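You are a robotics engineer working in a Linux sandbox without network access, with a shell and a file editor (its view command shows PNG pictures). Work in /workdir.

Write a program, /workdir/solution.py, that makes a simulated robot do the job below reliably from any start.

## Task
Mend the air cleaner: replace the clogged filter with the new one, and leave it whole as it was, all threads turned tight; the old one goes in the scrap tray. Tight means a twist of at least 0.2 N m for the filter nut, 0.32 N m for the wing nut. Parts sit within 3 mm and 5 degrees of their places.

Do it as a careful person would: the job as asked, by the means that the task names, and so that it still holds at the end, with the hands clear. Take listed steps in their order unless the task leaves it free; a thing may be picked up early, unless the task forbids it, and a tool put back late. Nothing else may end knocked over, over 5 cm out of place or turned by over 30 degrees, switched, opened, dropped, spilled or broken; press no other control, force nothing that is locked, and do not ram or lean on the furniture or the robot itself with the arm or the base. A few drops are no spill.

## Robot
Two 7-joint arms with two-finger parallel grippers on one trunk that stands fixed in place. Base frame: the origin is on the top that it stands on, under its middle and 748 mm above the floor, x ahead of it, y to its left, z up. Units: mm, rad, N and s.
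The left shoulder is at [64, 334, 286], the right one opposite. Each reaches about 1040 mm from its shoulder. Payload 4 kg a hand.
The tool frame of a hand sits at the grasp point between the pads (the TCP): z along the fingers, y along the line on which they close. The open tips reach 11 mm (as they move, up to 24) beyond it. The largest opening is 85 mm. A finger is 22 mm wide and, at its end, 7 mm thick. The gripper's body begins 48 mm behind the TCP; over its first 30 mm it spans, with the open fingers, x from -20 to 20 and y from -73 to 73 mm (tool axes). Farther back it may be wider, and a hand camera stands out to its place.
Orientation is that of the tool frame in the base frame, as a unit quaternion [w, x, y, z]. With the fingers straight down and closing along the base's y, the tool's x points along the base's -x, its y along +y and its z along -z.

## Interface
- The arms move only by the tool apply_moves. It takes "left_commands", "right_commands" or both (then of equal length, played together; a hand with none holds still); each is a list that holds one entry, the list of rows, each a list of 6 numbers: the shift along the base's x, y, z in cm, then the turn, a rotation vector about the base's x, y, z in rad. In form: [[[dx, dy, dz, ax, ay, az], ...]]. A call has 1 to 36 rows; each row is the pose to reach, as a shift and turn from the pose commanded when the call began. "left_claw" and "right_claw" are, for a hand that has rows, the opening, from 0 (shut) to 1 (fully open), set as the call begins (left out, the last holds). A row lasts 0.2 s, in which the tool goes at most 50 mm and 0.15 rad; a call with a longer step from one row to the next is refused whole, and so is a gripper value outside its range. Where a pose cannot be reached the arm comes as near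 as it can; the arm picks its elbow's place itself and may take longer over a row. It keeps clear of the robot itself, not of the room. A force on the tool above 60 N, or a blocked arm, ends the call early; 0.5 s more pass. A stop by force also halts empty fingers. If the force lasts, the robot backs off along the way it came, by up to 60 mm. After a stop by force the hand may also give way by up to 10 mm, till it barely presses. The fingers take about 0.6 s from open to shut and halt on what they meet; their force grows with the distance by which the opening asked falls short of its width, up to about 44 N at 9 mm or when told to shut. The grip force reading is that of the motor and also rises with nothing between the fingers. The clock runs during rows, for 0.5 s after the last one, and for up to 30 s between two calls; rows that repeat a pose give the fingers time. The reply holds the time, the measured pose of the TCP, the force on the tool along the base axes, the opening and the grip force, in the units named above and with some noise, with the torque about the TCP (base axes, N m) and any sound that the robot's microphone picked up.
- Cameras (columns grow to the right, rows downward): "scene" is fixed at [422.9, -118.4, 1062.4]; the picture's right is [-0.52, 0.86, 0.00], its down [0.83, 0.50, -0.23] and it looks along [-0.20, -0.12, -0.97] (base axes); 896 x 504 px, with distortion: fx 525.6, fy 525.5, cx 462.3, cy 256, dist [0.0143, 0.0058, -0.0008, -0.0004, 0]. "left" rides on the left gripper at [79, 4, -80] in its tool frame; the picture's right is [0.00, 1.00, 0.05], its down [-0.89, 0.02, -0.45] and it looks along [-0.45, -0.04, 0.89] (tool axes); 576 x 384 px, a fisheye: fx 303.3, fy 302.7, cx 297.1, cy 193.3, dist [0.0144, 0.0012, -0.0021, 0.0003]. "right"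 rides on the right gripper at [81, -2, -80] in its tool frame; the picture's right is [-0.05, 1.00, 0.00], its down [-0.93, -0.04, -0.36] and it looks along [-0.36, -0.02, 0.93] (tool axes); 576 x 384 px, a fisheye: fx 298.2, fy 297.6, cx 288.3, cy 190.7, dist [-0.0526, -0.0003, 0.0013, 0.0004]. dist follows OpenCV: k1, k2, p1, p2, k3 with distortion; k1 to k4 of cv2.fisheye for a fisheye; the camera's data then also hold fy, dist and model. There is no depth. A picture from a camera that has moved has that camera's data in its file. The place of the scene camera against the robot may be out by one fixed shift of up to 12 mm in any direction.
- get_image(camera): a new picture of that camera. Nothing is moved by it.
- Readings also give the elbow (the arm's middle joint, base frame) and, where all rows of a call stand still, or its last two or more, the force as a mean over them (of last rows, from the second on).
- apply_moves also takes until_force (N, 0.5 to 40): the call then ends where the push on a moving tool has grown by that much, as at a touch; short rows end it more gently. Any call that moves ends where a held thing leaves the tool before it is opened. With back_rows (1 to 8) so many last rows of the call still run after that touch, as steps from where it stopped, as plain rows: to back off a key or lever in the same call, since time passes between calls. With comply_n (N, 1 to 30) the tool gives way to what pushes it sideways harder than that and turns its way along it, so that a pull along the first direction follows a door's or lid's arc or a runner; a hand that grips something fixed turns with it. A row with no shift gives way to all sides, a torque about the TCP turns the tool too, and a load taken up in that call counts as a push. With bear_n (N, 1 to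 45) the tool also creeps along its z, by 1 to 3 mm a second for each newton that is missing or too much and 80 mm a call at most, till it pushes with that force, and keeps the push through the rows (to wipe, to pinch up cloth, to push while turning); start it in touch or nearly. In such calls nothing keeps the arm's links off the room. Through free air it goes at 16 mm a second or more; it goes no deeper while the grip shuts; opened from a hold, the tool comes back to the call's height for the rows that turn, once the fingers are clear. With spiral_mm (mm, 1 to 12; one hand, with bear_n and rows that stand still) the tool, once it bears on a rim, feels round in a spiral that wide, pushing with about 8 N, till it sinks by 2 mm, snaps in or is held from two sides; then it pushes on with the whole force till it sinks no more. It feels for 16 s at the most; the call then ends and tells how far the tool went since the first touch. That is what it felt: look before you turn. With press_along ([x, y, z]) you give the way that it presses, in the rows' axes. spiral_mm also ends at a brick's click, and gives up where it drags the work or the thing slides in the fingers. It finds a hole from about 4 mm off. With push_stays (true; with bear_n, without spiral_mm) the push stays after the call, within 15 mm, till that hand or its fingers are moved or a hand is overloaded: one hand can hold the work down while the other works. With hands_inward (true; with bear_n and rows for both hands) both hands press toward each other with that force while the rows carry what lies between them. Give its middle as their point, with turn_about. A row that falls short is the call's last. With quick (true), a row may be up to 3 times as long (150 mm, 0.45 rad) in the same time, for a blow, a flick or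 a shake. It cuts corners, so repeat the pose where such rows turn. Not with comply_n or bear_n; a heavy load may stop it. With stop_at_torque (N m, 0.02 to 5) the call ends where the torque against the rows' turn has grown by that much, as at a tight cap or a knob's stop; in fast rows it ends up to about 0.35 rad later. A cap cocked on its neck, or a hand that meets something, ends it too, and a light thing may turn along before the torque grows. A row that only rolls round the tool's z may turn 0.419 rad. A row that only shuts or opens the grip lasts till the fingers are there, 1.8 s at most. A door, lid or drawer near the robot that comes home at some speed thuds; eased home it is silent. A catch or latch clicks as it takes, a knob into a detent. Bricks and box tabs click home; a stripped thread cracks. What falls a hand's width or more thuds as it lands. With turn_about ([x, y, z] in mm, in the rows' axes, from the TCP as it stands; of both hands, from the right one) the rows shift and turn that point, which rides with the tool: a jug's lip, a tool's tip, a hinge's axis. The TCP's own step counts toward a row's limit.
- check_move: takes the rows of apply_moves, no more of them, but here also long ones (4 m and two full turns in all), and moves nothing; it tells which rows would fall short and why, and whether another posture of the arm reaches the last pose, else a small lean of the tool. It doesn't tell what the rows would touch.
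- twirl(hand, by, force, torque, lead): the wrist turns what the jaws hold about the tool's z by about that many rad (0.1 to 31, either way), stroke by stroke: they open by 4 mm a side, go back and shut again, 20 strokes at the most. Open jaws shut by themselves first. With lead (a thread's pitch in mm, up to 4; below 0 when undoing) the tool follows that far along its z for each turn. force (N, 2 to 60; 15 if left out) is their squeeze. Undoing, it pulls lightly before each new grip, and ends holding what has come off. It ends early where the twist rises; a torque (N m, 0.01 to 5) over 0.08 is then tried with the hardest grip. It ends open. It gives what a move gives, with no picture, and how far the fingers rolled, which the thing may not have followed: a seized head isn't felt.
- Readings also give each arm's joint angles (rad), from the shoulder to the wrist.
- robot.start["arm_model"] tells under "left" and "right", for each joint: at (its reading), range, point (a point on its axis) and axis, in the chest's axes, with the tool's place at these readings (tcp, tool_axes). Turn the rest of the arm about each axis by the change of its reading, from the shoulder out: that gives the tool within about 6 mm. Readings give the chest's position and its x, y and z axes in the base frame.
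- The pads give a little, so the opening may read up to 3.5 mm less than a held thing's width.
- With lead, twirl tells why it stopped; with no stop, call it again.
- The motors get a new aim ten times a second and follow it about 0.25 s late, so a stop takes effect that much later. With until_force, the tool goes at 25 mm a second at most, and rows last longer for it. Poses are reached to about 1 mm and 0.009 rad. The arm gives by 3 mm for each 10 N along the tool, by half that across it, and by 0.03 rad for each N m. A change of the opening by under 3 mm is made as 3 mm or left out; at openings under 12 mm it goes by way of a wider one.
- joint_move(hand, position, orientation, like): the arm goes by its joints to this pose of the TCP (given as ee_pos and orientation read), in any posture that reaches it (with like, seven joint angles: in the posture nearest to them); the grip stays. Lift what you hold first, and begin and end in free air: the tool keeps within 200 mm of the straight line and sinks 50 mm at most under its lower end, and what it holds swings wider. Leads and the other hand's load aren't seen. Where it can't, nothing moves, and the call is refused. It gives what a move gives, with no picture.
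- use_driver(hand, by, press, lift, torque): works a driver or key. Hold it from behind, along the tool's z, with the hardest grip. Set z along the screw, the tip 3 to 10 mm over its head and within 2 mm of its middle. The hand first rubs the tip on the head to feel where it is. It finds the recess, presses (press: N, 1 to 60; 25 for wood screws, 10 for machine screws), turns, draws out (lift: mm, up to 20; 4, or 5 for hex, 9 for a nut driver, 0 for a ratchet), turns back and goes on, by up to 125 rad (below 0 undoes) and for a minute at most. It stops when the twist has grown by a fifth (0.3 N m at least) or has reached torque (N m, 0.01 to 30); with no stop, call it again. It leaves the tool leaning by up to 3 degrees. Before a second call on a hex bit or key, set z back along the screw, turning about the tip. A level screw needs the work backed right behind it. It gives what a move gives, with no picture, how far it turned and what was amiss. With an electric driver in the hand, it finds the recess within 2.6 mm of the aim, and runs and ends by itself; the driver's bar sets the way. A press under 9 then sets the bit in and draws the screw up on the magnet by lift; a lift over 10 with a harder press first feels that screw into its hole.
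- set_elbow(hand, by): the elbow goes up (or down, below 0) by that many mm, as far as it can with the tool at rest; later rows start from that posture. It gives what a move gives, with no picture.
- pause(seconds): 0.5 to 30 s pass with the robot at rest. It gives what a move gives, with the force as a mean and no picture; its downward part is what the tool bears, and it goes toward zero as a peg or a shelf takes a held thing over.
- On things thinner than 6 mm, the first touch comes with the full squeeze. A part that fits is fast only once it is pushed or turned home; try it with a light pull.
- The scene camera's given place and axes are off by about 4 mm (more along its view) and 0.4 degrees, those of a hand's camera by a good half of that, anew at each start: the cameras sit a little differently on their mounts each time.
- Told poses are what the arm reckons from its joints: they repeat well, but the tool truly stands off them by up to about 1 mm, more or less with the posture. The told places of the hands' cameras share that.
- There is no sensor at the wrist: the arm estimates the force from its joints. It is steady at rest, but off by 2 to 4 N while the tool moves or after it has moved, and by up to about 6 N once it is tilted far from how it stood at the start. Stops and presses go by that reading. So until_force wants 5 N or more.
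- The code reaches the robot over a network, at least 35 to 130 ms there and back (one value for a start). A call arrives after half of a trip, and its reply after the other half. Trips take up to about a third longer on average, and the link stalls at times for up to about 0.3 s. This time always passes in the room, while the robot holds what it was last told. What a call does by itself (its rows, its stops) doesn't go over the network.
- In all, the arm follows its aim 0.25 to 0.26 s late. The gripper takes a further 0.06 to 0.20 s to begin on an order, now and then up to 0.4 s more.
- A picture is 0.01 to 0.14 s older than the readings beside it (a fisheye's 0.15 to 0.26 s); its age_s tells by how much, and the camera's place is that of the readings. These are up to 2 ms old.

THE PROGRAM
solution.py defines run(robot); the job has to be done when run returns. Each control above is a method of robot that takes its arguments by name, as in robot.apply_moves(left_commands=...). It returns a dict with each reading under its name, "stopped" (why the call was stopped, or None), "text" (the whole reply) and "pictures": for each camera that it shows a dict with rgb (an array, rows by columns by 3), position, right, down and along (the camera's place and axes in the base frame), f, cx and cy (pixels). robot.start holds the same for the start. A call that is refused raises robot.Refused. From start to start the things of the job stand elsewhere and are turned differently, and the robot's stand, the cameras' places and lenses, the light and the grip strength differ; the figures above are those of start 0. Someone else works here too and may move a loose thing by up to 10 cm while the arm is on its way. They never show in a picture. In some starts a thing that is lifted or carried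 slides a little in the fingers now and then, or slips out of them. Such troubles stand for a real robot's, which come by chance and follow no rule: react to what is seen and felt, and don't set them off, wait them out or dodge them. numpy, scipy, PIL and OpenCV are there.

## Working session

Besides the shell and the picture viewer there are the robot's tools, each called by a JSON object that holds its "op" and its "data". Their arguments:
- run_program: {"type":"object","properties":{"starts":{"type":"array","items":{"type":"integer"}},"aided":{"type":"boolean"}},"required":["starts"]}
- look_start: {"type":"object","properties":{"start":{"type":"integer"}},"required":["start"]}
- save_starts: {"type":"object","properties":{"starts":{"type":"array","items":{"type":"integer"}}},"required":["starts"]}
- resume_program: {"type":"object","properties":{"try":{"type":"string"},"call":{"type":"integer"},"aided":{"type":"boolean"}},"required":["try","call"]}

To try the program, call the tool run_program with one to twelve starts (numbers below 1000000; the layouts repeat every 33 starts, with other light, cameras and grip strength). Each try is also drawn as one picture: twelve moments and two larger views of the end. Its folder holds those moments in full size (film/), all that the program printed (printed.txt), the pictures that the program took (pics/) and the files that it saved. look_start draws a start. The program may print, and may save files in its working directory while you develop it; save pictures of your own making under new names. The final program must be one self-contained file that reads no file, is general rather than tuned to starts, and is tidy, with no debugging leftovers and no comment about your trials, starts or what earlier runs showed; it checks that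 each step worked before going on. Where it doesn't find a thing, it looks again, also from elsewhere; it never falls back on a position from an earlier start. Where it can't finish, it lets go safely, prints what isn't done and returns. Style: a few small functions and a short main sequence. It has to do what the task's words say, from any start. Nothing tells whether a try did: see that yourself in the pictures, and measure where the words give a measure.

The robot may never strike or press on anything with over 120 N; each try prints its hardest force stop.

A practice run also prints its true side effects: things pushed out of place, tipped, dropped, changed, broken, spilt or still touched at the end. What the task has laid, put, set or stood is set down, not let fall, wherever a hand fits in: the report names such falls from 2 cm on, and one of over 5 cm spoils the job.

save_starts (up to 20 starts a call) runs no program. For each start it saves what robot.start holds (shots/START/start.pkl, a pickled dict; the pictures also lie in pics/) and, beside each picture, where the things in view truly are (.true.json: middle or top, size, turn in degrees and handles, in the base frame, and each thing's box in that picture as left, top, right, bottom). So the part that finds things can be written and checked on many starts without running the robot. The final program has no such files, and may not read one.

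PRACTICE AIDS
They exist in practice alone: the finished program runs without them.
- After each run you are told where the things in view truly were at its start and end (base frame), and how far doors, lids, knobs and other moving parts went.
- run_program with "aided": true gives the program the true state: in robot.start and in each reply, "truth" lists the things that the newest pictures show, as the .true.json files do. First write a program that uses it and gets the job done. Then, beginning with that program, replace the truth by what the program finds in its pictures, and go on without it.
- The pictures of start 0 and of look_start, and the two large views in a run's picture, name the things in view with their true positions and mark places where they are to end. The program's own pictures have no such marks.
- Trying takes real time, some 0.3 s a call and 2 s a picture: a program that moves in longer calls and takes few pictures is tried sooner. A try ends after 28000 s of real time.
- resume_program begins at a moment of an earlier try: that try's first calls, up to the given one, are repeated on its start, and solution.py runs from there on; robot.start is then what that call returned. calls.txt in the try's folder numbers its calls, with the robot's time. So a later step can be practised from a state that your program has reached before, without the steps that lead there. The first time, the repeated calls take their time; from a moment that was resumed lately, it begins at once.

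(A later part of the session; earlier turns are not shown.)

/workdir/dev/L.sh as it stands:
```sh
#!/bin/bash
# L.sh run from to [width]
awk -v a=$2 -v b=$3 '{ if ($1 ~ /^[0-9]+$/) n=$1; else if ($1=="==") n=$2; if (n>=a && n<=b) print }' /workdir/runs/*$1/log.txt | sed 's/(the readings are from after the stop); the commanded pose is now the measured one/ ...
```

{"op": "run_program", "data": {"starts": [165,176,186,187,182,168,195,192,188,170,173,191], "aided": true}}

```text
start 165: the program ran to its end; ended at 1059 s after 574 calls; force stops 0; side effects: none; picture: runs/026_start165/film.png
truly, at the start (base frame, mm): new filter middle [157.0, -571.0, 23.0], turned 0.0 degrees; filter cover middle [83.0, -187.0, 90.0], turned 83.0 degrees; wing nut middle [83.0, -187.0, 151.0], turned -115.0 degrees; cleaner scrap top [175.0, 66.0, -4.0], turned 66.0 degrees
truly, at the end (base frame, mm): filter cover middle [82.0, -188.0, 90.0], turned 84.0 degrees; wing nut middle [83.0, -187.0, 149.0], turned 56.0 degrees; clogged filter middle [177.0, 62.0, 27.0], turned -67.0 degrees; cleaner scrap top [175.0, 66.0, -4.0], turned 66.0 degrees
483 put_on: the fingers did not get the wing nut
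END cpu 28

start 176: the program ran to its end; ended at 937 s after 505 calls; force stops 0; side effects: none; picture: runs/026_start176/film.png
truly, at the start (base frame, mm): new filter middle [65.0, -205.0, 28.0], turned -152.0 degrees; filter cover middle [179.0, -138.0, 93.0], turned 93.0 degrees; wing nut middle [179.0, -138.0, 151.0], turned 93.0 degrees; cleaner scrap top [134.0, 109.0, 2.0], turned 104.0 degrees
truly, at the end (base frame, mm): filter cover middle [179.0, -137.0, 93.0], turned 93.0 degrees; wing nut middle [179.0, -138.0, 151.0], turned -157.0 degrees; clogged filter middle [132.0, 110.0, 32.0], turned 141.0 degrees
261 put_on: the left arm has no way to where it has to go
276 put_on: the left arm has no way to where it has to go
288 put_on: the fingers did not get the new filter
END cpu 26

start 186: the program ran to its end; ended at 1002 s after 532 calls; force stops 0; side effects: none; picture: runs/026_start186/film.png
truly, at the start (base frame, mm): new filter middle [144.0, -246.0, 24.0], turned -70.0 degrees; filter cover middle [216.0, 90.0, 85.0], turned 89.0 degrees; wing nut middle [216.0, 90.0, 139.0], turned 89.0 degrees; cleaner scrap top [250.0, 388.0, -1.0], turned 93.0 degrees
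truly, at the end (base frame, mm): new filter middle [215.0, 89.0, 69.0], turned -36.0 degrees; filter cover middle [216.0, 90.0, 85.0], turned 86.0 degrees; filter nut middle [216.0, 90.0, 105.0], turned -133.0 degrees; wing nut middle [216.0, 90.0, 139.0], turned -153.0 degrees; clogged filter middle [250.0, 388.0, 27.0], turned 164.0 degrees; cleaner scrap top [250.0, 388.0, -1.0], turned 93.0 degrees
39 measure_cleaner: the wing nut was not seen on the stud
288 put_on: the new filter slipped out of the hand
END cpu 20

start 187: the program ran to its end; ended at 448 s after 437 calls; force stops 0; side effects: none; picture: runs/026_start187/film.png
truly, at the start (base frame, mm): new filter middle [99.0, 94.0, 26.0], turned -2.0 degrees; filter cover middle [56.0, -129.0, 87.0], turned -88.0 degrees; wing nut middle [56.0, -129.0, 140.0], turned -88.0 degrees; cleaner scrap top [221.0, -405.0, 1.0], turned -57.0 degrees; leaflet middle [345.0, -46.0, 139.0], turned -86.0 degrees; scrap tray middle [221.0, -405.0, 14.0], turned -57.0 degrees
truly, at the end (base frame, mm): new filter middle [99.0, 94.0, 26.0], turned -2.0 degrees; filter cover middle [315.0, 480.0, 42.0], turned 2.0 degrees; filter nut middle [165.0, -253.0, 5.0], turned -16.0 degrees; wing nut middle [180.0, -164.0, 7.0], turned -145.0 degrees; clogged filter middle [56.0, -129.0, 71.0], turned -88.0 degrees; cleaner scrap top [221.0, -405.0, 1.0], turned -57.0 degrees; scrap tray middle [221.0, -405.0, 14.0], turned -57.0 degrees; leaflet middle [345.0, -46.0, 139.0], turned -86.0 degrees
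212 scrap: the left arm has no way to where it has to go
227 scrap: the left arm has no way to where it has to go
242 scrap: the left arm has no way to where it has to go
257 scrap: the left arm has no way to where it has to go
272 scrap: the left arm has no way to where it has to go
287 scrap: the left arm has no way to where it has to go
302 scrap: the left arm has no way to where it has to go
317 scrap: the left arm has no way to where it has to go
332 withdraw: the left arm has no way to where it has to go
347 withdraw: the left arm has no way to where it has to go
362 withdraw: the left arm has no way to where it has to go
377 withdraw: the left arm has no way to where it has to go
392 withdraw: the left arm has no way to where it has to go
407 withdraw: the left arm has no way to where it has to go
422 withdraw: the left arm has no way to where it has to go
437 withdraw: the left arm has no way to where it has to go
437 Not done: scrap the clogged filter
437 Not done: put on the new filter
437 Not done: put on the filter nut
437 Not done: put on the filter cover
437 Not done: put on the wing nut
END cpu 18

start 182: the program ran to its end; ended at 965 s after 465 calls; force stops 0; side effects: none; picture: runs/026_start182/film.png
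truly, at the start (base frame, mm): new filter middle [220.0, 385.0, 28.0], turned 139.0 degrees; filter cover middle [121.0, 164.0, 91.0], turned -85.0 degrees; wing nut middle [121.0, 164.0, 147.0], turned -85.0 degrees; cleaner scrap top [139.0, -148.0, 3.0], turned -83.0 degrees; leaflet middle [428.0, 75.0, 122.0], turned -102.0 degrees; scrap tray middle [139.0, -148.0, 16.0], turned -83.0 degrees
truly, at the end (base frame, mm): new filter middle [121.0, 164.0, 75.0], turned 143.0 degrees; filter cover middle [122.0, 165.0, 91.0], turned -125.0 degrees; filter nut middle [121.0, 164.0, 112.0], turned -32.0 degrees; wing nut middle [121.0, 164.0, 147.0], turned 2.0 degrees; clogged filter middle [137.0, -148.0, 32.0], turned -131.0 degrees; cleaner scrap top [139.0, -148.0, 3.0], turned -83.0 degrees
END cpu 26

start 168: the program ran to its end; ended at 164 s after 139 calls; force stops 0; side effects: none; picture: runs/026_start168/film.png
truly, at the start (base frame, mm): new filter middle [91.0, 215.0, 25.0], turned 140.0 degrees; filter cover middle [113.0, 84.0, 95.0], turned -86.0 degrees; wing nut middle [113.0, 84.0, 156.0], turned -86.0 degrees; cleaner scrap top [199.0, -166.0, -4.0], turned -77.0 degrees; leaflet middle [429.0, 115.0, 131.0], turned -88.0 degrees; scrap tray middle [199.0, -166.0, 9.0], turned -77.0 degrees
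truly, at the end (base frame, mm): new filter middle [91.0, 215.0, 25.0], turned 140.0 degrees; filter cover middle [113.0, 84.0, 95.0], turned -86.0 degrees; wing nut middle [113.0, 84.0, 156.0], turned -86.0 degrees; cleaner scrap top [199.0, -166.0, -4.0], turned -77.0 degrees
39 measure_cleaner: the wing nut was not seen on the stud
53 measure_cleaner: the wing nut was not seen on the stud
67 measure_cleaner: the wing nut was not seen on the stud
81 measure_cleaner: the wing nut was not seen on the stud
95 measure_cleaner: the wing nut was not seen on the stud
109 measure_cleaner: the wing nut was not seen on the stud
123 measure_cleaner: the wing nut was not seen on the stud
137 measure_cleaner: the wing nut was not seen on the stud
139 Not done: measure cleaner
139 Not done: put aside the wing nut
139 Not done: put aside the filter cover
139 Not done: put aside the filter nut
139 Not done: scrap the clogged filter
139 Not done: put on the new filter
139 Not done: put on the filter nut
139 Not done: put on the filter cover
139 Not done: put on the wing nut
END cpu 15

start 195: the program ran to its end; ended at 1157 s after 670 calls; force stops 0; side effects: none; picture: runs/026_start195/film.png
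truly, at the start (base frame, mm): new filter middle [80.0, 150.0, 21.0], turned 84.0 degrees; filter cover middle [155.0, -66.0, 84.0], turned -85.0 degrees; wing nut middle [155.0, -66.0, 140.0], turned -85.0 degrees; cleaner scrap top [239.0, -375.0, -5.0], turned -132.0 degrees; leaflet middle [470.0, -79.0, 134.0], turned -101.0 degrees; scrap tray middle [239.0, -375.0, 9.0], turned -132.0 degrees
truly, at the end (base frame, mm): filter cover middle [156.0, -67.0, 84.0], turned -142.0 degrees; wing nut middle [155.0, -66.0, 140.0], turned -16.0 degrees; clogged filter middle [236.0, -372.0, 25.0], turned -7.0 degrees; cleaner scrap top [239.0, -375.0, -5.0], turned -132.0 degrees
41 measure_cleaner: the wing nut was not seen on the stud
55 measure_cleaner: the wing nut was not seen on the stud
69 measure_cleaner: the wing nut was not seen on the stud
83 measure_cleaner: the wing nut was not seen on the stud
97 measure_cleaner: the wing nut was not seen on the stud
111 measure_cleaner: the wing nut was not seen on the stud
125 measure_cleaner: the wing nut was not seen on the stud
356 put_on: the right arm has no way to where it has to go
371 put_on: the right arm has no way to where it has to go
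383 put_on: the new filter slipped out of the hand
442 put_on: the left arm stopped: out of reach
END cpu 37

start 192: the program ran to its end; ended at 997 s after 503 calls; force stops 0; side effects: none; picture: runs/026_start192/film.png
truly, at the start (base frame, mm): new filter middle [185.0, 484.0, 29.0], turned -9.0 degrees; filter cover middle [72.0, 172.0, 92.0], turned -89.0 degrees; wing nut middle [72.0, 172.0, 148.0], turned -60.0 degrees; cleaner scrap top [12.0, -152.0, 3.0], turned -73.0 degrees; leaflet middle [333.0, 177.0, 130.0], turned -92.0 degrees
truly, at the end (base frame, mm): new filter middle [72.0, 172.0, 75.0], turned 135.0 degrees; filter cover middle [72.0, 172.0, 92.0], turned -103.0 degrees; wing nut middle [72.0, 172.0, 147.0], turned -44.0 degrees; clogged filter middle [10.0, -152.0, 32.0], turned -66.0 degrees
271 put_on: the right arm stopped: stopped in row 8 (left hand): the arm was blocked (arm near the other arm); the commanded pose is n
355 put_on: the filter cover slipped out of the hand
378 put_on: the filter cover slipped out of the hand
END cpu 30

start 188: the program ran to its end; ended at 411 s after 426 calls; force stops 0; side effects: none; picture: runs/026_start188/film.png
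truly, at the start (base frame, mm): new filter middle [78.0, 553.0, 27.0], turned -137.0 degrees; filter cover middle [96.0, 189.0, 94.0], turned -85.0 degrees; wing nut middle [96.0, 189.0, 152.0], turned -85.0 degrees; cleaner scrap top [254.0, -70.0, 1.0], turned -65.0 degrees; leaflet middle [371.0, 324.0, 130.0], turned -68.0 degrees; scrap tray middle [254.0, -70.0, 15.0], turned -65.0 degrees
truly, at the end (base frame, mm): new filter middle [78.0, 553.0, 27.0], turned -137.0 degrees; filter cover middle [345.0, -240.0, 44.0], turned -54.0 degrees; filter nut middle [194.0, 298.0, 4.0], turned -175.0 degrees; wing nut middle [224.0, 225.0, 6.0], turned -108.0 degrees; clogged filter middle [96.0, 189.0, 76.0], turned -85.0 degrees; cleaner scrap top [254.0, -70.0, 1.0], turned -65.0 degrees; leaflet middle [371.0, 324.0, 130.0], turned -68.0 degrees; scrap tray middle [254.0, -70.0, 15.0], turned -65.0 degrees
201 scrap: the right arm has no way to where it has to go
216 scrap: the right arm has no way to where it has to go
231 scrap: the right arm has no way to where it has to go
246 scrap: the right arm has no way to where it has to go
261 scrap: the right arm has no way to where it has to go
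276 scrap: the right arm has no way to where it has to go
291 scrap: the right arm has no way to where it has to go
306 scrap: the right arm has no way to where it has to go
321 withdraw: the right arm has no way to where it has to go
336 withdraw: the right arm has no way to where it has to go
351 withdraw: the right arm has no way to where it has to go
366 withdraw: the right arm has no way to where it has to go
381 withdraw: the right arm has no way to where it has to go
396 withdraw: the right arm has no way to where it has to go
411 withdraw: the right arm has no way to where it has to go
426 withdraw: the right arm has no way to where it has to go
426 Not done: scrap the clogged filter
426 Not done: put on the new filter
426 Not done: put on the filter nut
426 Not done: put on the filter cover
426 Not done: put on the wing nut
END cpu 18

start 170: the program ran to its end; ended at 882 s after 444 calls; force stops 0; side effects: none; picture: runs/026_start170/film.png
truly, at the start (base frame, mm): new filter middle [252.0, 529.0, 29.0], turned -31.0 degrees; filter cover middle [141.0, 217.0, 94.0], turned -90.0 degrees; wing nut middle [141.0, 217.0, 151.0], turned -90.0 degrees; cleaner scrap top [179.0, -128.0, 3.0], turned -104.0 degrees; leaflet middle [397.0, 247.0, 141.0], turned -88.0 degrees; scrap tray middle [179.0, -128.0, 16.0], turned -104.0 degrees
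truly, at the end (base frame, mm): new filter middle [142.0, 216.0, 77.0], turned 65.0 degrees; filter cover middle [141.0, 217.0, 94.0], turned -90.0 degrees; filter nut middle [141.0, 217.0, 115.0], turned -47.0 degrees; wing nut middle [141.0, 217.0, 151.0], turned 17.0 degrees; clogged filter middle [178.0, -129.0, 33.0], turned -16.0 degrees; cleaner scrap top [179.0, -129.0, 3.0], turned -104.0 degrees
END cpu 20

start 173: the program ran to its end; ended at 882 s after 430 calls; force stops 0; side effects: none; picture: runs/026_start173/film.png
truly, at the start (base frame, mm): new filter middle [119.0, 229.0, 32.0], turned 70.0 degrees; filter cover middle [149.0, 120.0, 102.0], turned -94.0 degrees; wing nut middle [149.0, 120.0, 165.0], turned -127.0 degrees; cleaner scrap top [90.0, -156.0, 4.0], turned -90.0 degrees; leaflet middle [442.0, -17.0, 132.0], turned -91.0 degrees
truly, at the end (base frame, mm): new filter middle [149.0, 120.0, 84.0], turned 163.0 degrees; filter cover middle [150.0, 121.0, 102.0], turned -90.0 degrees; filter nut middle [149.0, 120.0, 125.0], turned -35.0 degrees; wing nut middle [149.0, 120.0, 163.0], turned -56.0 degrees; clogged filter middle [88.0, -156.0, 36.0], turned -54.0 degrees; cleaner scrap top [90.0, -156.0, 4.0], turned -90.0 degrees
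192 scrap: the clogged filter slipped out of the hand
END cpu 27

start 191: the program ran to its end; ended at 876 s after 486 calls; force stops 0; side effects: none; picture: runs/026_start191/film.png
truly, at the start (base frame, mm): new filter middle [124.0, 191.0, 25.0], turned -39.0 degrees; filter cover middle [147.0, 65.0, 92.0], turned -89.0 degrees; wing nut middle [147.0, 65.0, 151.0], turned -89.0 degrees; cleaner scrap top [70.0, -169.0, -2.0], turned -102.0 degrees; leaflet middle [475.0, 134.0, 137.0], turned -77.0 degrees
truly, at the end (base frame, mm): new filter middle [147.0, 64.0, 75.0], turned -21.0 degrees; filter cover middle [147.0, 65.0, 92.0], turned -85.0 degrees; wing nut middle [147.0, 65.0, 151.0], turned 23.0 degrees; clogged filter middle [65.0, -173.0, 29.0], turned 168.0 degrees; cleaner scrap top [70.0, -169.0, -2.0], turned -102.0 degrees
366 put_on: the filter cover slipped out of the hand
END cpu 23
```

```bash
cd /workdir && dev/L.sh 026_start187 150 214 260 | tail -40; echo ------; dev/L.sh 026_start188 170 203 260 | tail -32
```

```text
176 383 l put_aside/take_off/unscrew p=56.2 -129.0 131.3 y=0.14 F=5 -2 -0 Tz=0.14 w=24.4
177 384 l take_off/unscrew/load_is_free p=56.2 -128.9 131.4 y=0.14 F=4 -7 -11 Tz=0.17 w=24.4
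178 388 l take_off/unscrew/regrasp p=55.8 -128.0 131.7 y=-3.00 F=2 1 -0 Tz=0.09 w=56.4
179 389 l unscrew/regrasp/grasp p=55.7 -129.2 132.0 y=-3.00 F=2 -1 -1 Tz=0.11 w=24.4
180 392 l put_aside/take_off/unscrew p=56.5 -128.8 132.5 y=0.15 F=5 -1 -1 Tz=-0.01 w=24.4
181 393 l take_off/unscrew/load_is_free p=56.5 -128.8 132.6 y=0.15 F=5 -5 -11 Tz=0.03 w=24.4
182 397 l take_off/unscrew/regrasp p=56.1 -128.6 132.0 y=-3.00 F=2 -0 0 Tz=-0.08 w=56.4
183 398 l unscrew/regrasp/grasp p=55.8 -129.4 132.0 y=-3.00 F=3 -3 -0 Tz=-0.18 w=24.4
184 401 l put_aside/take_off/unscrew p=56.4 -129.0 132.3 y=0.15 F=2 -3 0 Tz=0.00 w=24.4
185 402 l take_off/unscrew/load_is_free p=56.3 -129.0 132.3 y=0.15 F=2 -6 -10 Tz=0.01 w=24.4
186 406 l take_off/unscrew/regrasp p=55.9 -128.2 132.4 y=-3.00 F=1 -0 0 Tz=0.04 w=56.4
187 408 l unscrew/regrasp/grasp p=55.7 -129.1 132.7 y=-3.00 F=1 -3 -0 Tz=0.10 w=24.4
188 411 l put_aside/take_off/unscrew p=55.9 -128.8 132.9 y=0.15 F=5 -2 -1 Tz=-0.21 w=24.4
189 412 l take_off/unscrew/load_is_free p=55.2 -128.1 137.3 y=0.14 F=4 -1 -2 Tz=0.13 w=24.4
190 414 l put_aside/take_off p=55.8 -128.6 178.8 y=0.14 F=1 0 -1 Tz=0.12 w=24.4
192 419 l stow/set_down/travel p=165.4 -254.3 52.0 y=-1.59 F=2 2 -0 Tz=-0.05 w=24.4 q=1.5 0.9 0.2 1.3 -0.1 1.0 0.3
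193 422 l stow/set_down/touch p=164.9 -254.3 24.0 y=-1.60 F=2 0 0 Tz=-0.01 w=24.4 TOUCH
194 423 l stow/set_down/release p=164.9 -254.3 23.9 y=-1.60 F=2 -0 -0 Tz=-0.02 w=56.4
195 424 l stow/set_down/release p=164.8 -254.1 69.5 y=-1.60 F=1 0 -1 Tz=-0.12 w=56.4
196 425 l set_down/look_closely/look p=164.8 -254.0 68.3 y=-1.60 F=2 0 0 Tz=-0.07 w=85.2
197 FIT filter nut x1 0.75/1.31 at 165 -253 5 yaw=0 tilt=0 0s | err=0.4 -0.4 0.2 yaw=-16.0 tilt=0
== 197 scrap clogged filter bench=-2.3 scale=0.940 stud=55.9 -129.1 -3.00 0.14
198 check park/ left hand would fall short: row 2.. (row 2: the arm would meet the other arm; short by 98.0 mm and 0.0 rad; another posture of the arm reaches the las
199 check park/ left hand would fall short: row 2.. (row 2: the arm would meet the other arm; short by 98.0 mm and 0.0 rad; another posture of the arm reaches the las
200 check park/ left hand would fall short: row 2.. (row 2: the arm would meet the other arm; short by 98.0 mm and 0.0 rad; another posture of the arm reaches the las
201 check park/ left hand would fall short: row 2.. (row 2: the arm would meet the other arm; short by 98.0 mm and 0.0 rad; another posture of the arm reaches the las
202 check park/ left hand would fall short: row 2.. (row 2: the arm would meet the other arm; short by 98.0 mm and 0.0 rad; another posture of the arm reaches the las
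203 check park/ left hand would fall short: row 2.. (row 2: the arm would meet the other arm; short by 98.0 mm and 0.0 rad; another posture of the arm reaches the las
204 check park/ left hand would fall short: row 2.. (row 2: the arm would meet the other arm; short by 98.0 mm and 0.0 rad; another posture of the arm reaches the las
205 check park/ left hand would fall short: row 2.. (row 2: the arm would meet the other arm; short by 98.0 mm and 0.0 rad; another posture of the arm reaches the las
206 check park/ left hand would fall short: row 2.. (row 2: the arm would meet the other arm; short by 98.0 mm and 0.0 rad; another posture of the arm reaches the las
207 check park/ left hand would fall short: row 2.. (row 2: the arm would meet the other arm; short by 98.0 mm and 0.0 rad; another posture of the arm reaches the las
208 check park/ left hand would fall short: row 2.. (row 2: the arm would meet the other arm; short by 98.0 mm and 0.0 rad; another posture of the arm reaches the las
209 check park/ left hand would fall short: row 2.. (row 2: the arm would meet the other arm; short by 98.0 mm and 0.0 rad; another posture of the arm reaches the las
210 check park/ left hand would fall short: row 2.. (row 2: the arm would meet the other arm; short by 98.0 mm and 0.0 rad; another posture of the arm reaches the las
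211 check park/ left hand would fall short: row 2.. (row 2: the arm would meet the other arm; short by 98.0 mm and 0.0 rad; another posture of the arm reaches the las
212 check park/ left hand would fall short: row 2.. (row 2: the arm would meet the other arm; short by 98.0 mm and 0.0 rad; another posture of the arm reaches the las
!! scrap: the left arm has no way to where it has to go
213 check park/ left hand would fall short: row 2.. (row 2: the arm would meet the other arm; short by 98.0 mm and 0.0 rad; another posture of the arm reaches the las
214 check park/ left hand would fall short: row 2.. (row 2: the arm would meet the other arm; short by 98.0 mm and 0.0 rad; another posture of the arm reaches the las
------
173 360 r unscrew/regrasp/grasp p=96.0 188.9 138.2 y=-1.82 F=1 0 0 Tz=0.13 w=26.8
174 363 r put_aside/take_off/unscrew p=96.6 189.5 138.4 y=1.32 F=1 3 1 Tz=-0.06 w=26.8
175 364 r take_off/unscrew/load_is_free p=96.2 188.5 141.2 y=1.32 F=0 0 -1 Tz=-0.01 w=26.8
176 366 r put_aside/take_off p=96.1 188.3 190.3 y=1.32 F=0 1 -2 Tz=-0.08 w=26.8
177 check set_down/ right hand would fall short: row 22.. (row 22: the arm would meet the other arm; short by 6.0 mm and 0.0 rad; another posture of the arm reaches the l
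178 check set_down/ right hand would fall short: row 22.. (row 22: the arm would meet the other arm; short by 10.0 mm and 0.0 rad; another posture of the arm reaches the 
179 check set_down/ right hand would fall short: row 21 (row 21: the arm would meet the other arm; short by 11.0 mm and 0.0 rad; another posture of the arm reaches the la
181 370 r stow/set_down/travel p=194.6 299.3 79.1 y=1.36 F=1 0 0 Tz=0.11 w=26.8 q=1.1 1.1 -0.6 1.0 0.6 1.2 -0.3
182 374 r stow/set_down/touch p=194.9 298.6 20.8 y=1.36 F=0 0 1 Tz=0.31 w=26.8 TOUCH
183 376 r stow/set_down/release p=194.9 298.6 20.7 y=1.36 F=0 0 0 Tz=0.29 w=56.8
184 377 r stow/set_down/release p=195.0 298.3 66.5 y=1.36 F=0 2 -0 Tz=0.04 w=56.8
185 378 r set_down/look_closely/look p=194.9 298.3 66.2 y=1.36 F=0 2 -0 Tz=0.04 w=85.2
186 FIT filter nut x1 0.86/1.26 at 195 298 5 yaw=0 tilt=0 0s | err=0.6 -0.2 1.0 yaw=-175.0 tilt=0
== 186 scrap clogged filter bench=-3.3 scale=1.029 stud=96.2 189.5 -1.82 1.32
187 check overlook/ right hand would fall short: row 2.. (row 2: the arm would meet the other arm; short by 41.0 mm and 0.0 rad; another posture of the arm reaches the la
188 check overlook/ right hand would fall short: row 2.. (row 2: the arm would meet the other arm; short by 41.0 mm and 0.0 rad; another posture of the arm reaches the la
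189 check overlook/ right hand would fall short: row 2.. (row 2: the arm would meet the other arm; short by 41.0 mm and 0.0 rad; another posture of the arm reaches the la
190 check overlook/ right hand would fall short: row 2.. (row 2: the arm would meet the other arm; short by 41.0 mm and 0.0 rad; another posture of the arm reaches the la
191 check overlook/ right hand would fall short: row 2.. (row 2: the arm would meet the other arm; short by 41.0 mm and 0.0 rad; another posture of the arm reaches the la
192 check overlook/ right hand would fall short: row 2.. (row 2: the arm would meet the other arm; short by 41.0 mm and 0.0 rad; another posture of the arm reaches the la
193 check overlook/ right hand would fall short: row 2.. (row 2: the arm would meet the other arm; short by 41.0 mm and 0.0 rad; another posture of the arm reaches the la
194 check overlook/ right hand would fall short: row 2.. (row 2: the arm would meet the other arm; short by 41.0 mm and 0.0 rad; another posture of the arm reaches the la
195 check overlook/ right hand would fall short: row 2.. (row 2: the arm would meet the other arm; short by 41.0 mm and 0.0 rad; another posture of the arm reaches the la
196 check overlook/ right hand would fall short: row 2.. (row 2: the arm would meet the other arm; short by 41.0 mm and 0.0 rad; another posture of the arm reaches the la
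197 check overlook/ right hand would fall short: row 2.. (row 2: the arm would meet the other arm; short by 41.0 mm and 0.0 rad; another posture of the arm reaches the la
198 check overlook/ right hand would fall short: row 2.. (row 2: the arm would meet the other arm; short by 41.0 mm and 0.0 rad; another posture of the arm reaches the la
199 check overlook/ right hand would fall short: row 2.. (row 2: the arm would meet the other arm; short by 41.0 mm and 0.0 rad; another posture of the arm reaches the la
200 check overlook/ right hand would fall short: row 2.. (row 2: the arm would meet the other arm; short by 41.0 mm and 0.0 rad; another posture of the arm reaches the la
201 check overlook/ right hand would fall short: row 2.. (row 2: the arm would meet the other arm; short by 41.0 mm and 0.0 rad; another posture of the arm reaches the la
!! scrap: the right arm has no way to where it has to go
202 check overlook/ right hand would fall short: row 2.. (row 2: the arm would meet the other arm; short by 41.0 mm and 0.0 rad; another posture of the arm reaches the la
203 check overlook/ right hand would fall short: row 2.. (row 2: the arm would meet the other arm; short by 41.0 mm and 0.0 rad; another posture of the arm reaches the la
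```

```bash
cd /workdir && dev/L.sh 026_start168 0 54 220; echo -----; grep FIT runs/026_start195/log.txt | head -28; echo ----; grep FIT runs/026_start186/log.txt | head -12
```

```text
== 0 survey bench=0.0 scale=1.000 stud=0.0 0.0 0.00
2 5 l survey/travel p=300.3 420.1 400.0 y=0.00 F=1 0 0 Tz=-0.04 w=85.3 q=1.3 -0.5 0.9 1.7 0.4 1.8 -0.4
3 6 l survey/look p=300.4 420.3 400.1 y=0.01 F=1 0 0 Tz=-0.05 w=85.3
6 11 r survey/travel p=299.7 -420.5 400.2 y=-0.01 F=2 0 -0 Tz=0.06 w=85.3 q=0.3 -0.2 0.5 1.7 0.1 1.6 0.2
7 12 r survey/look p=299.5 -420.1 400.2 y=-0.00 F=2 0 -0 Tz=0.05 w=85.3
10 15 r survey/park/travel p=201.0 -699.6 401.0 y=-1.20 F=-0 1 0 Tz=-0.03 w=85.3 q=-0.4 0.3 1.2 1.4 -0.3 1.7 0.3
12 18 l survey/travel p=300.3 129.3 399.9 y=0.01 F=2 0 -1 Tz=0.24 w=85.3 q=1.5 -0.0 0.8 1.6 0.0 1.6 -0.7
13 19 l survey/look p=300.5 129.9 400.1 y=0.01 F=1 0 -1 Tz=0.24 w=85.3
16 23 l survey/park/travel p=200.5 700.3 399.1 y=1.20 F=1 -1 -0 Tz=0.17 w=85.3 q=1.0 -0.5 1.6 1.4 0.5 1.8 -0.5
18 28 r survey/travel p=300.1 -130.3 400.4 y=0.00 F=-1 -0 1 Tz=0.03 w=85.3 q=0.8 -0.0 0.1 1.6 0.0 1.6 -0.7
19 29 r survey/look p=300.1 -130.2 400.3 y=-0.00 F=-1 -0 1 Tz=0.02 w=85.3
20 FIT filter cover x4 0.31/0.46 at 117 83 84 yaw=0 tilt=0 0s | err=3.6 -0.6 -11.4 yaw=-86.0 tilt=0
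20 FIT filter cover x4 0.33/0.52 at 117 86 89 yaw=0 tilt=0 0s | err=4.4 2.2 -5.7 yaw=-86.0 tilt=0
20 FIT filter cover x4 0.46/0.77 at 114 85 95 yaw=0 tilt=0 0s | err=1.4 1.0 0.0 yaw=-86.0 tilt=0
20 FIT filter cover x4 0.55/0.89 at 118 85 102 yaw=0 tilt=0 0s | err=4.8 0.6 6.7 yaw=-86.0 tilt=0
20 FIT new filter x4 0.85/1.03 at 95 216 32 yaw=0 tilt=0 8s | err=3.8 0.6 7.1 yaw=140.0 tilt=0
== 20 feel_bench bench=0.0 scale=1.070 stud=117.8 84.6 0.00
22 40 r feel_bench/travel p=254.6 90.5 221.8 y=1.14 F=1 0 2 Tz=0.14 w=0.0 q=1.1 0.4 -0.1 1.6 0.1 1.1 -0.0
23 43 r feel_bench/feel_top p=254.9 89.4 49.1 y=1.14 F=-2 -0 1 Tz=0.14 w=0.0
24 46 r feel_bench/feel_top/touch p=255.1 89.9 16.3 y=1.14 F=-1 -1 0 Tz=0.03 w=0.0 TOUCH
25 47 r feel_bench/feel_top p=254.9 90.1 46.8 y=1.13 F=-0 -0 -0 Tz=-0.10 w=0.0
== 25 measure_cleaner bench=-7.5 scale=1.070 stud=117.8 84.6 0.00
27 51 r measure_cleaner/travel p=117.4 84.2 227.2 y=0.00 F=0 -0 1 Tz=-0.01 w=85.3 q=1.4 0.3 0.0 1.7 -0.0 1.1 -1.4
28 check measure_cleaner/find_stroke/count_reachable right hand would fall short: row 26.. (row 26: the arm would meet the robot's body; short by 0.0 mm and 0.14 rad; another posture of the arm reaches t
29 check measure_cleaner/find_stroke/count_reachable right hand would fall short: row 26.. (row 26: the arm would meet the robot's body; short by 0.0 mm and 0.122 rad; another posture of the arm reaches 
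30 check measure_cleaner/find_stroke/count_reachable right hand would fall short: row 26.. (row 26: the arm would meet the robot's body; short by 0.0 mm and 0.105 rad; another posture of the arm reaches 
34 56 r measure_cleaner/look_at_stud p=117.7 84.7 226.3 y=3.00 F=0 2 -1 Tz=-0.03 w=85.3
35 57 r measure_cleaner/look_at_stud/look p=117.5 84.8 226.3 y=3.00 F=0 2 -1 Tz=-0.05 w=85.3
37 62 r measure_cleaner/look_at_stud p=117.7 84.3 226.3 y=-0.14 F=-0 -1 -1 Tz=-0.03 w=85.3
38 63 r measure_cleaner/look_at_stud/look p=117.6 84.4 226.3 y=-0.14 F=-0 -1 -1 Tz=-0.03 w=85.3
39 FIT wing nut x1 0.19/0.19 at 107 84 167 yaw=85 tilt=0 0s | err=-5.6 0.2 11.1 yaw=-86.0 tilt=0
39 FIT wing nut x1 0.29/0.29 at 119 84 167 yaw=5 tilt=0 0s | err=5.8 -0.4 11.1 yaw=-86.0 tilt=0
!! measure_cleaner: the wing nut was not seen on the stud
41 64 r measure_cleaner/travel p=118.0 84.3 225.9 y=0.00 F=-1 -2 1 Tz=0.03 w=85.3 q=1.5 0.3 0.1 1.7 -0.0 1.1 -1.4
42 check measure_cleaner/find_stroke/count_reachable right hand would fall short: row 26.. (row 26: the arm would meet the robot's body; short by 0.0 mm and 0.14 rad; another posture of the arm reaches t
43 check measure_cleaner/find_stroke/count_reachable right hand would fall short: row 26.. (row 26: the arm would meet the robot's body; short by 0.0 mm and 0.122 rad; another posture of the arm reaches 
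44 check measure_cleaner/find_stroke/count_reachable right hand would fall short: row 26.. (row 26: the arm would meet the robot's body; short by 0.0 mm and 0.105 rad; another posture of the arm reaches 
48 70 r measure_cleaner/look_at_stud p=117.7 84.4 226.4 y=3.00 F=-0 0 -0 Tz=0.07 w=85.3
49 70 r measure_cleaner/look_at_stud/look p=117.8 84.5 226.8 y=3.00 F=-0 0 -0 Tz=0.08 w=85.3
51 76 r measure_cleaner/look_at_stud p=118.0 84.8 226.5 y=-0.15 F=-1 -2 -1 Tz=0.01 w=85.3
52 76 r measure_cleaner/look_at_stud/look p=118.1 84.8 226.5 y=-0.14 F=-1 -2 -1 Tz=0.02 w=85.3
53 FIT wing nut x1 0.18/0.18 at 108 84 167 yaw=79 tilt=0 0s | err=-5.4 0.4 11.1 yaw=-86.0 tilt=0
53 FIT wing nut x1 0.25/0.25 at 119 84 167 yaw=3 tilt=0 0s | err=6.4 -0.2 11.1 yaw=-86.0 tilt=0
!! measure_cleaner: the wing nut was not seen on the stud
-----
20 FIT filter cover x4 0.47/0.74 at 155 -63 84 yaw=0 tilt=0 0s | err=0.4 3.0 -0.4 yaw=-85.0 tilt=0
20 FIT filter cover x4 0.62/0.91 at 158 -63 89 yaw=0 tilt=0 0s | err=2.6 2.8 5.3 yaw=-85.0 tilt=0
20 FIT filter cover x4 0.49/0.87 at 159 -63 95 yaw=0 tilt=0 0s | err=3.9 2.8 11.0 yaw=-85.0 tilt=0
20 FIT filter cover x4 0.27/0.63 at 162 -61 102 yaw=0 tilt=0 0s | err=7.1 4.9 17.7 yaw=-85.0 tilt=0
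20 FIT new filter x4 0.77/1.03 at 83 153 28 yaw=0 tilt=0 8s | err=3.0 3.2 7.2 yaw=84.0 tilt=0
41 FIT wing nut x1 0.35/0.35 at 159 -65 148 yaw=6 tilt=0 0s | err=4.2 1.4 8.0 yaw=-85.0 tilt=0
41 FIT wing nut x1 0.28/0.34 at 152 -67 148 yaw=0 tilt=0 0s | err=-3.4 -1.0 8.0 yaw=-85.0 tilt=0
55 FIT wing nut x1 0.37/0.37 at 159 -65 148 yaw=184 tilt=0 0s | err=4.0 1.4 8.0 yaw=-85.0 tilt=0
55 FIT wing nut x1 0.21/0.29 at 151 -56 148 yaw=16 tilt=0 0s | err=-4.0 9.6 8.0 yaw=-85.0 tilt=0
69 FIT wing nut x1 0.36/0.36 at 159 -65 148 yaw=183 tilt=0 0s | err=4.1 1.0 8.0 yaw=-85.0 tilt=0
69 FIT wing nut x1 0.28/0.34 at 151 -68 148 yaw=4 tilt=0 0s | err=-3.7 -2.0 8.0 yaw=-85.0 tilt=0
83 FIT wing nut x1 0.36/0.36 at 159 -65 148 yaw=183 tilt=0 0s | err=4.1 0.9 8.0 yaw=-85.0 tilt=0
83 FIT wing nut x1 0.29/0.36 at 151 -67 148 yaw=4 tilt=0 0s | err=-3.6 -1.4 8.0 yaw=-85.0 tilt=0
97 FIT wing nut x1 0.36/0.36 at 159 -65 148 yaw=183 tilt=0 0s | err=4.2 1.4 8.0 yaw=-85.0 tilt=0
97 FIT wing nut x1 0.27/0.33 at 151 -68 148 yaw=3 tilt=0 0s | err=-3.6 -1.6 8.0 yaw=-85.0 tilt=0
111 FIT wing nut x1 0.37/0.37 at 159 -65 148 yaw=183 tilt=0 0s | err=4.0 1.2 8.0 yaw=-85.0 tilt=0
111 FIT wing nut x1 0.28/0.36 at 151 -68 148 yaw=5 tilt=0 0s | err=-3.7 -2.0 8.0 yaw=-85.0 tilt=0
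125 FIT wing nut x1 0.39/0.39 at 159 -65 148 yaw=183 tilt=0 0s | err=3.7 1.0 8.0 yaw=-85.0 tilt=0
125 FIT wing nut x1 0.29/0.35 at 151 -68 148 yaw=4 tilt=0 0s | err=-3.6 -1.5 8.0 yaw=-85.0 tilt=0
139 FIT wing nut x1 0.36/0.36 at 159 -65 148 yaw=5 tilt=0 0s | err=4.2 1.4 8.0 yaw=-85.0 tilt=0
139 FIT wing nut x1 0.30/0.36 at 151 -68 148 yaw=185 tilt=0 0s | err=-3.8 -2.2 8.0 yaw=-85.0 tilt=0
143 FIT wing nut x1 0.54/0.54 at 155 -66 140 yaw=181 tilt=0 0s | err=0.2 0.0 0.4 yaw=-85.0 tilt=0
143 FIT wing nut x1 0.61/0.73 at 155 -66 140 yaw=184 tilt=0 0s | err=0.2 -0.4 0.4 yaw=-85.0 tilt=0
148 FIT wing nut x1 0.59/0.71 at 155 -66 140 yaw=184 tilt=0 0s | err=0.4 -0.4 0.4 yaw=-85.0 tilt=0
215 FIT wing nut x1 0.64/0.82 at 284 -59 1 yaw=34 tilt=0 0s | err=0.0 0.5 0.3 yaw=125.0 tilt=0
230 FIT filter cover x1 0.63/1.12 at 330 211 38 yaw=0 tilt=0 1s | err=0.2 -0.0 0.6 yaw=-90.0 tilt=0
288 FIT filter nut x1 0.67/1.21 at 271 -195 -1 yaw=0 tilt=0 0s | err=0.8 -1.0 0.4 yaw=-81.0 tilt=0
315 FIT clogged filter x1 0.85/0.86 at 241 90 21 yaw=0 tilt=0 0s | err=-0.2 0.2 -0.1 yaw=-68.0 tilt=0
----
20 FIT filter cover x4 0.48/0.85 at 218 92 84 yaw=0 tilt=0 0s | err=1.8 1.6 -1.4 yaw=89.0 tilt=0
20 FIT filter cover x4 0.62/0.99 at 218 90 89 yaw=0 tilt=0 0s | err=2.2 0.4 4.3 yaw=89.0 tilt=0
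20 FIT filter cover x4 0.46/0.87 at 220 90 95 yaw=0 tilt=0 0s | err=4.0 -0.4 10.0 yaw=89.0 tilt=0
20 FIT filter cover x4 0.27/0.65 at 221 86 102 yaw=0 tilt=0 0s | err=4.6 -4.0 16.7 yaw=89.0 tilt=0
20 FIT new filter x4 0.77/1.02 at 146 -243 28 yaw=0 tilt=0 4s | err=2.4 3.2 4.2 yaw=-70.0 tilt=0
39 FIT wing nut x1 0.39/0.45 at 212 91 146 yaw=180 tilt=0 0s | err=-4.4 0.7 6.5 yaw=89.0 tilt=0
39 FIT wing nut x1 0.28/0.28 at 220 90 146 yaw=2 tilt=0 0s | err=3.7 -0.4 6.5 yaw=89.0 tilt=0
53 FIT wing nut x1 0.36/0.41 at 212 91 146 yaw=183 tilt=0 0s | err=-3.6 0.7 6.5 yaw=89.0 tilt=0
53 FIT wing nut x1 0.33/0.33 at 219 89 146 yaw=0 tilt=0 0s | err=3.4 -0.7 6.5 yaw=89.0 tilt=0
57 FIT wing nut x1 0.52/0.62 at 216 89 139 yaw=0 tilt=0 0s | err=-0.2 -0.6 0.3 yaw=89.0 tilt=0
57 FIT wing nut x1 0.56/0.57 at 216 90 139 yaw=179 tilt=0 0s | err=0.0 0.4 0.3 yaw=89.0 tilt=0
62 FIT wing nut x1 0.62/0.62 at 216 90 139 yaw=180 tilt=0 0s | err=-0.2 0.4 0.3 yaw=89.0 tilt=0
```

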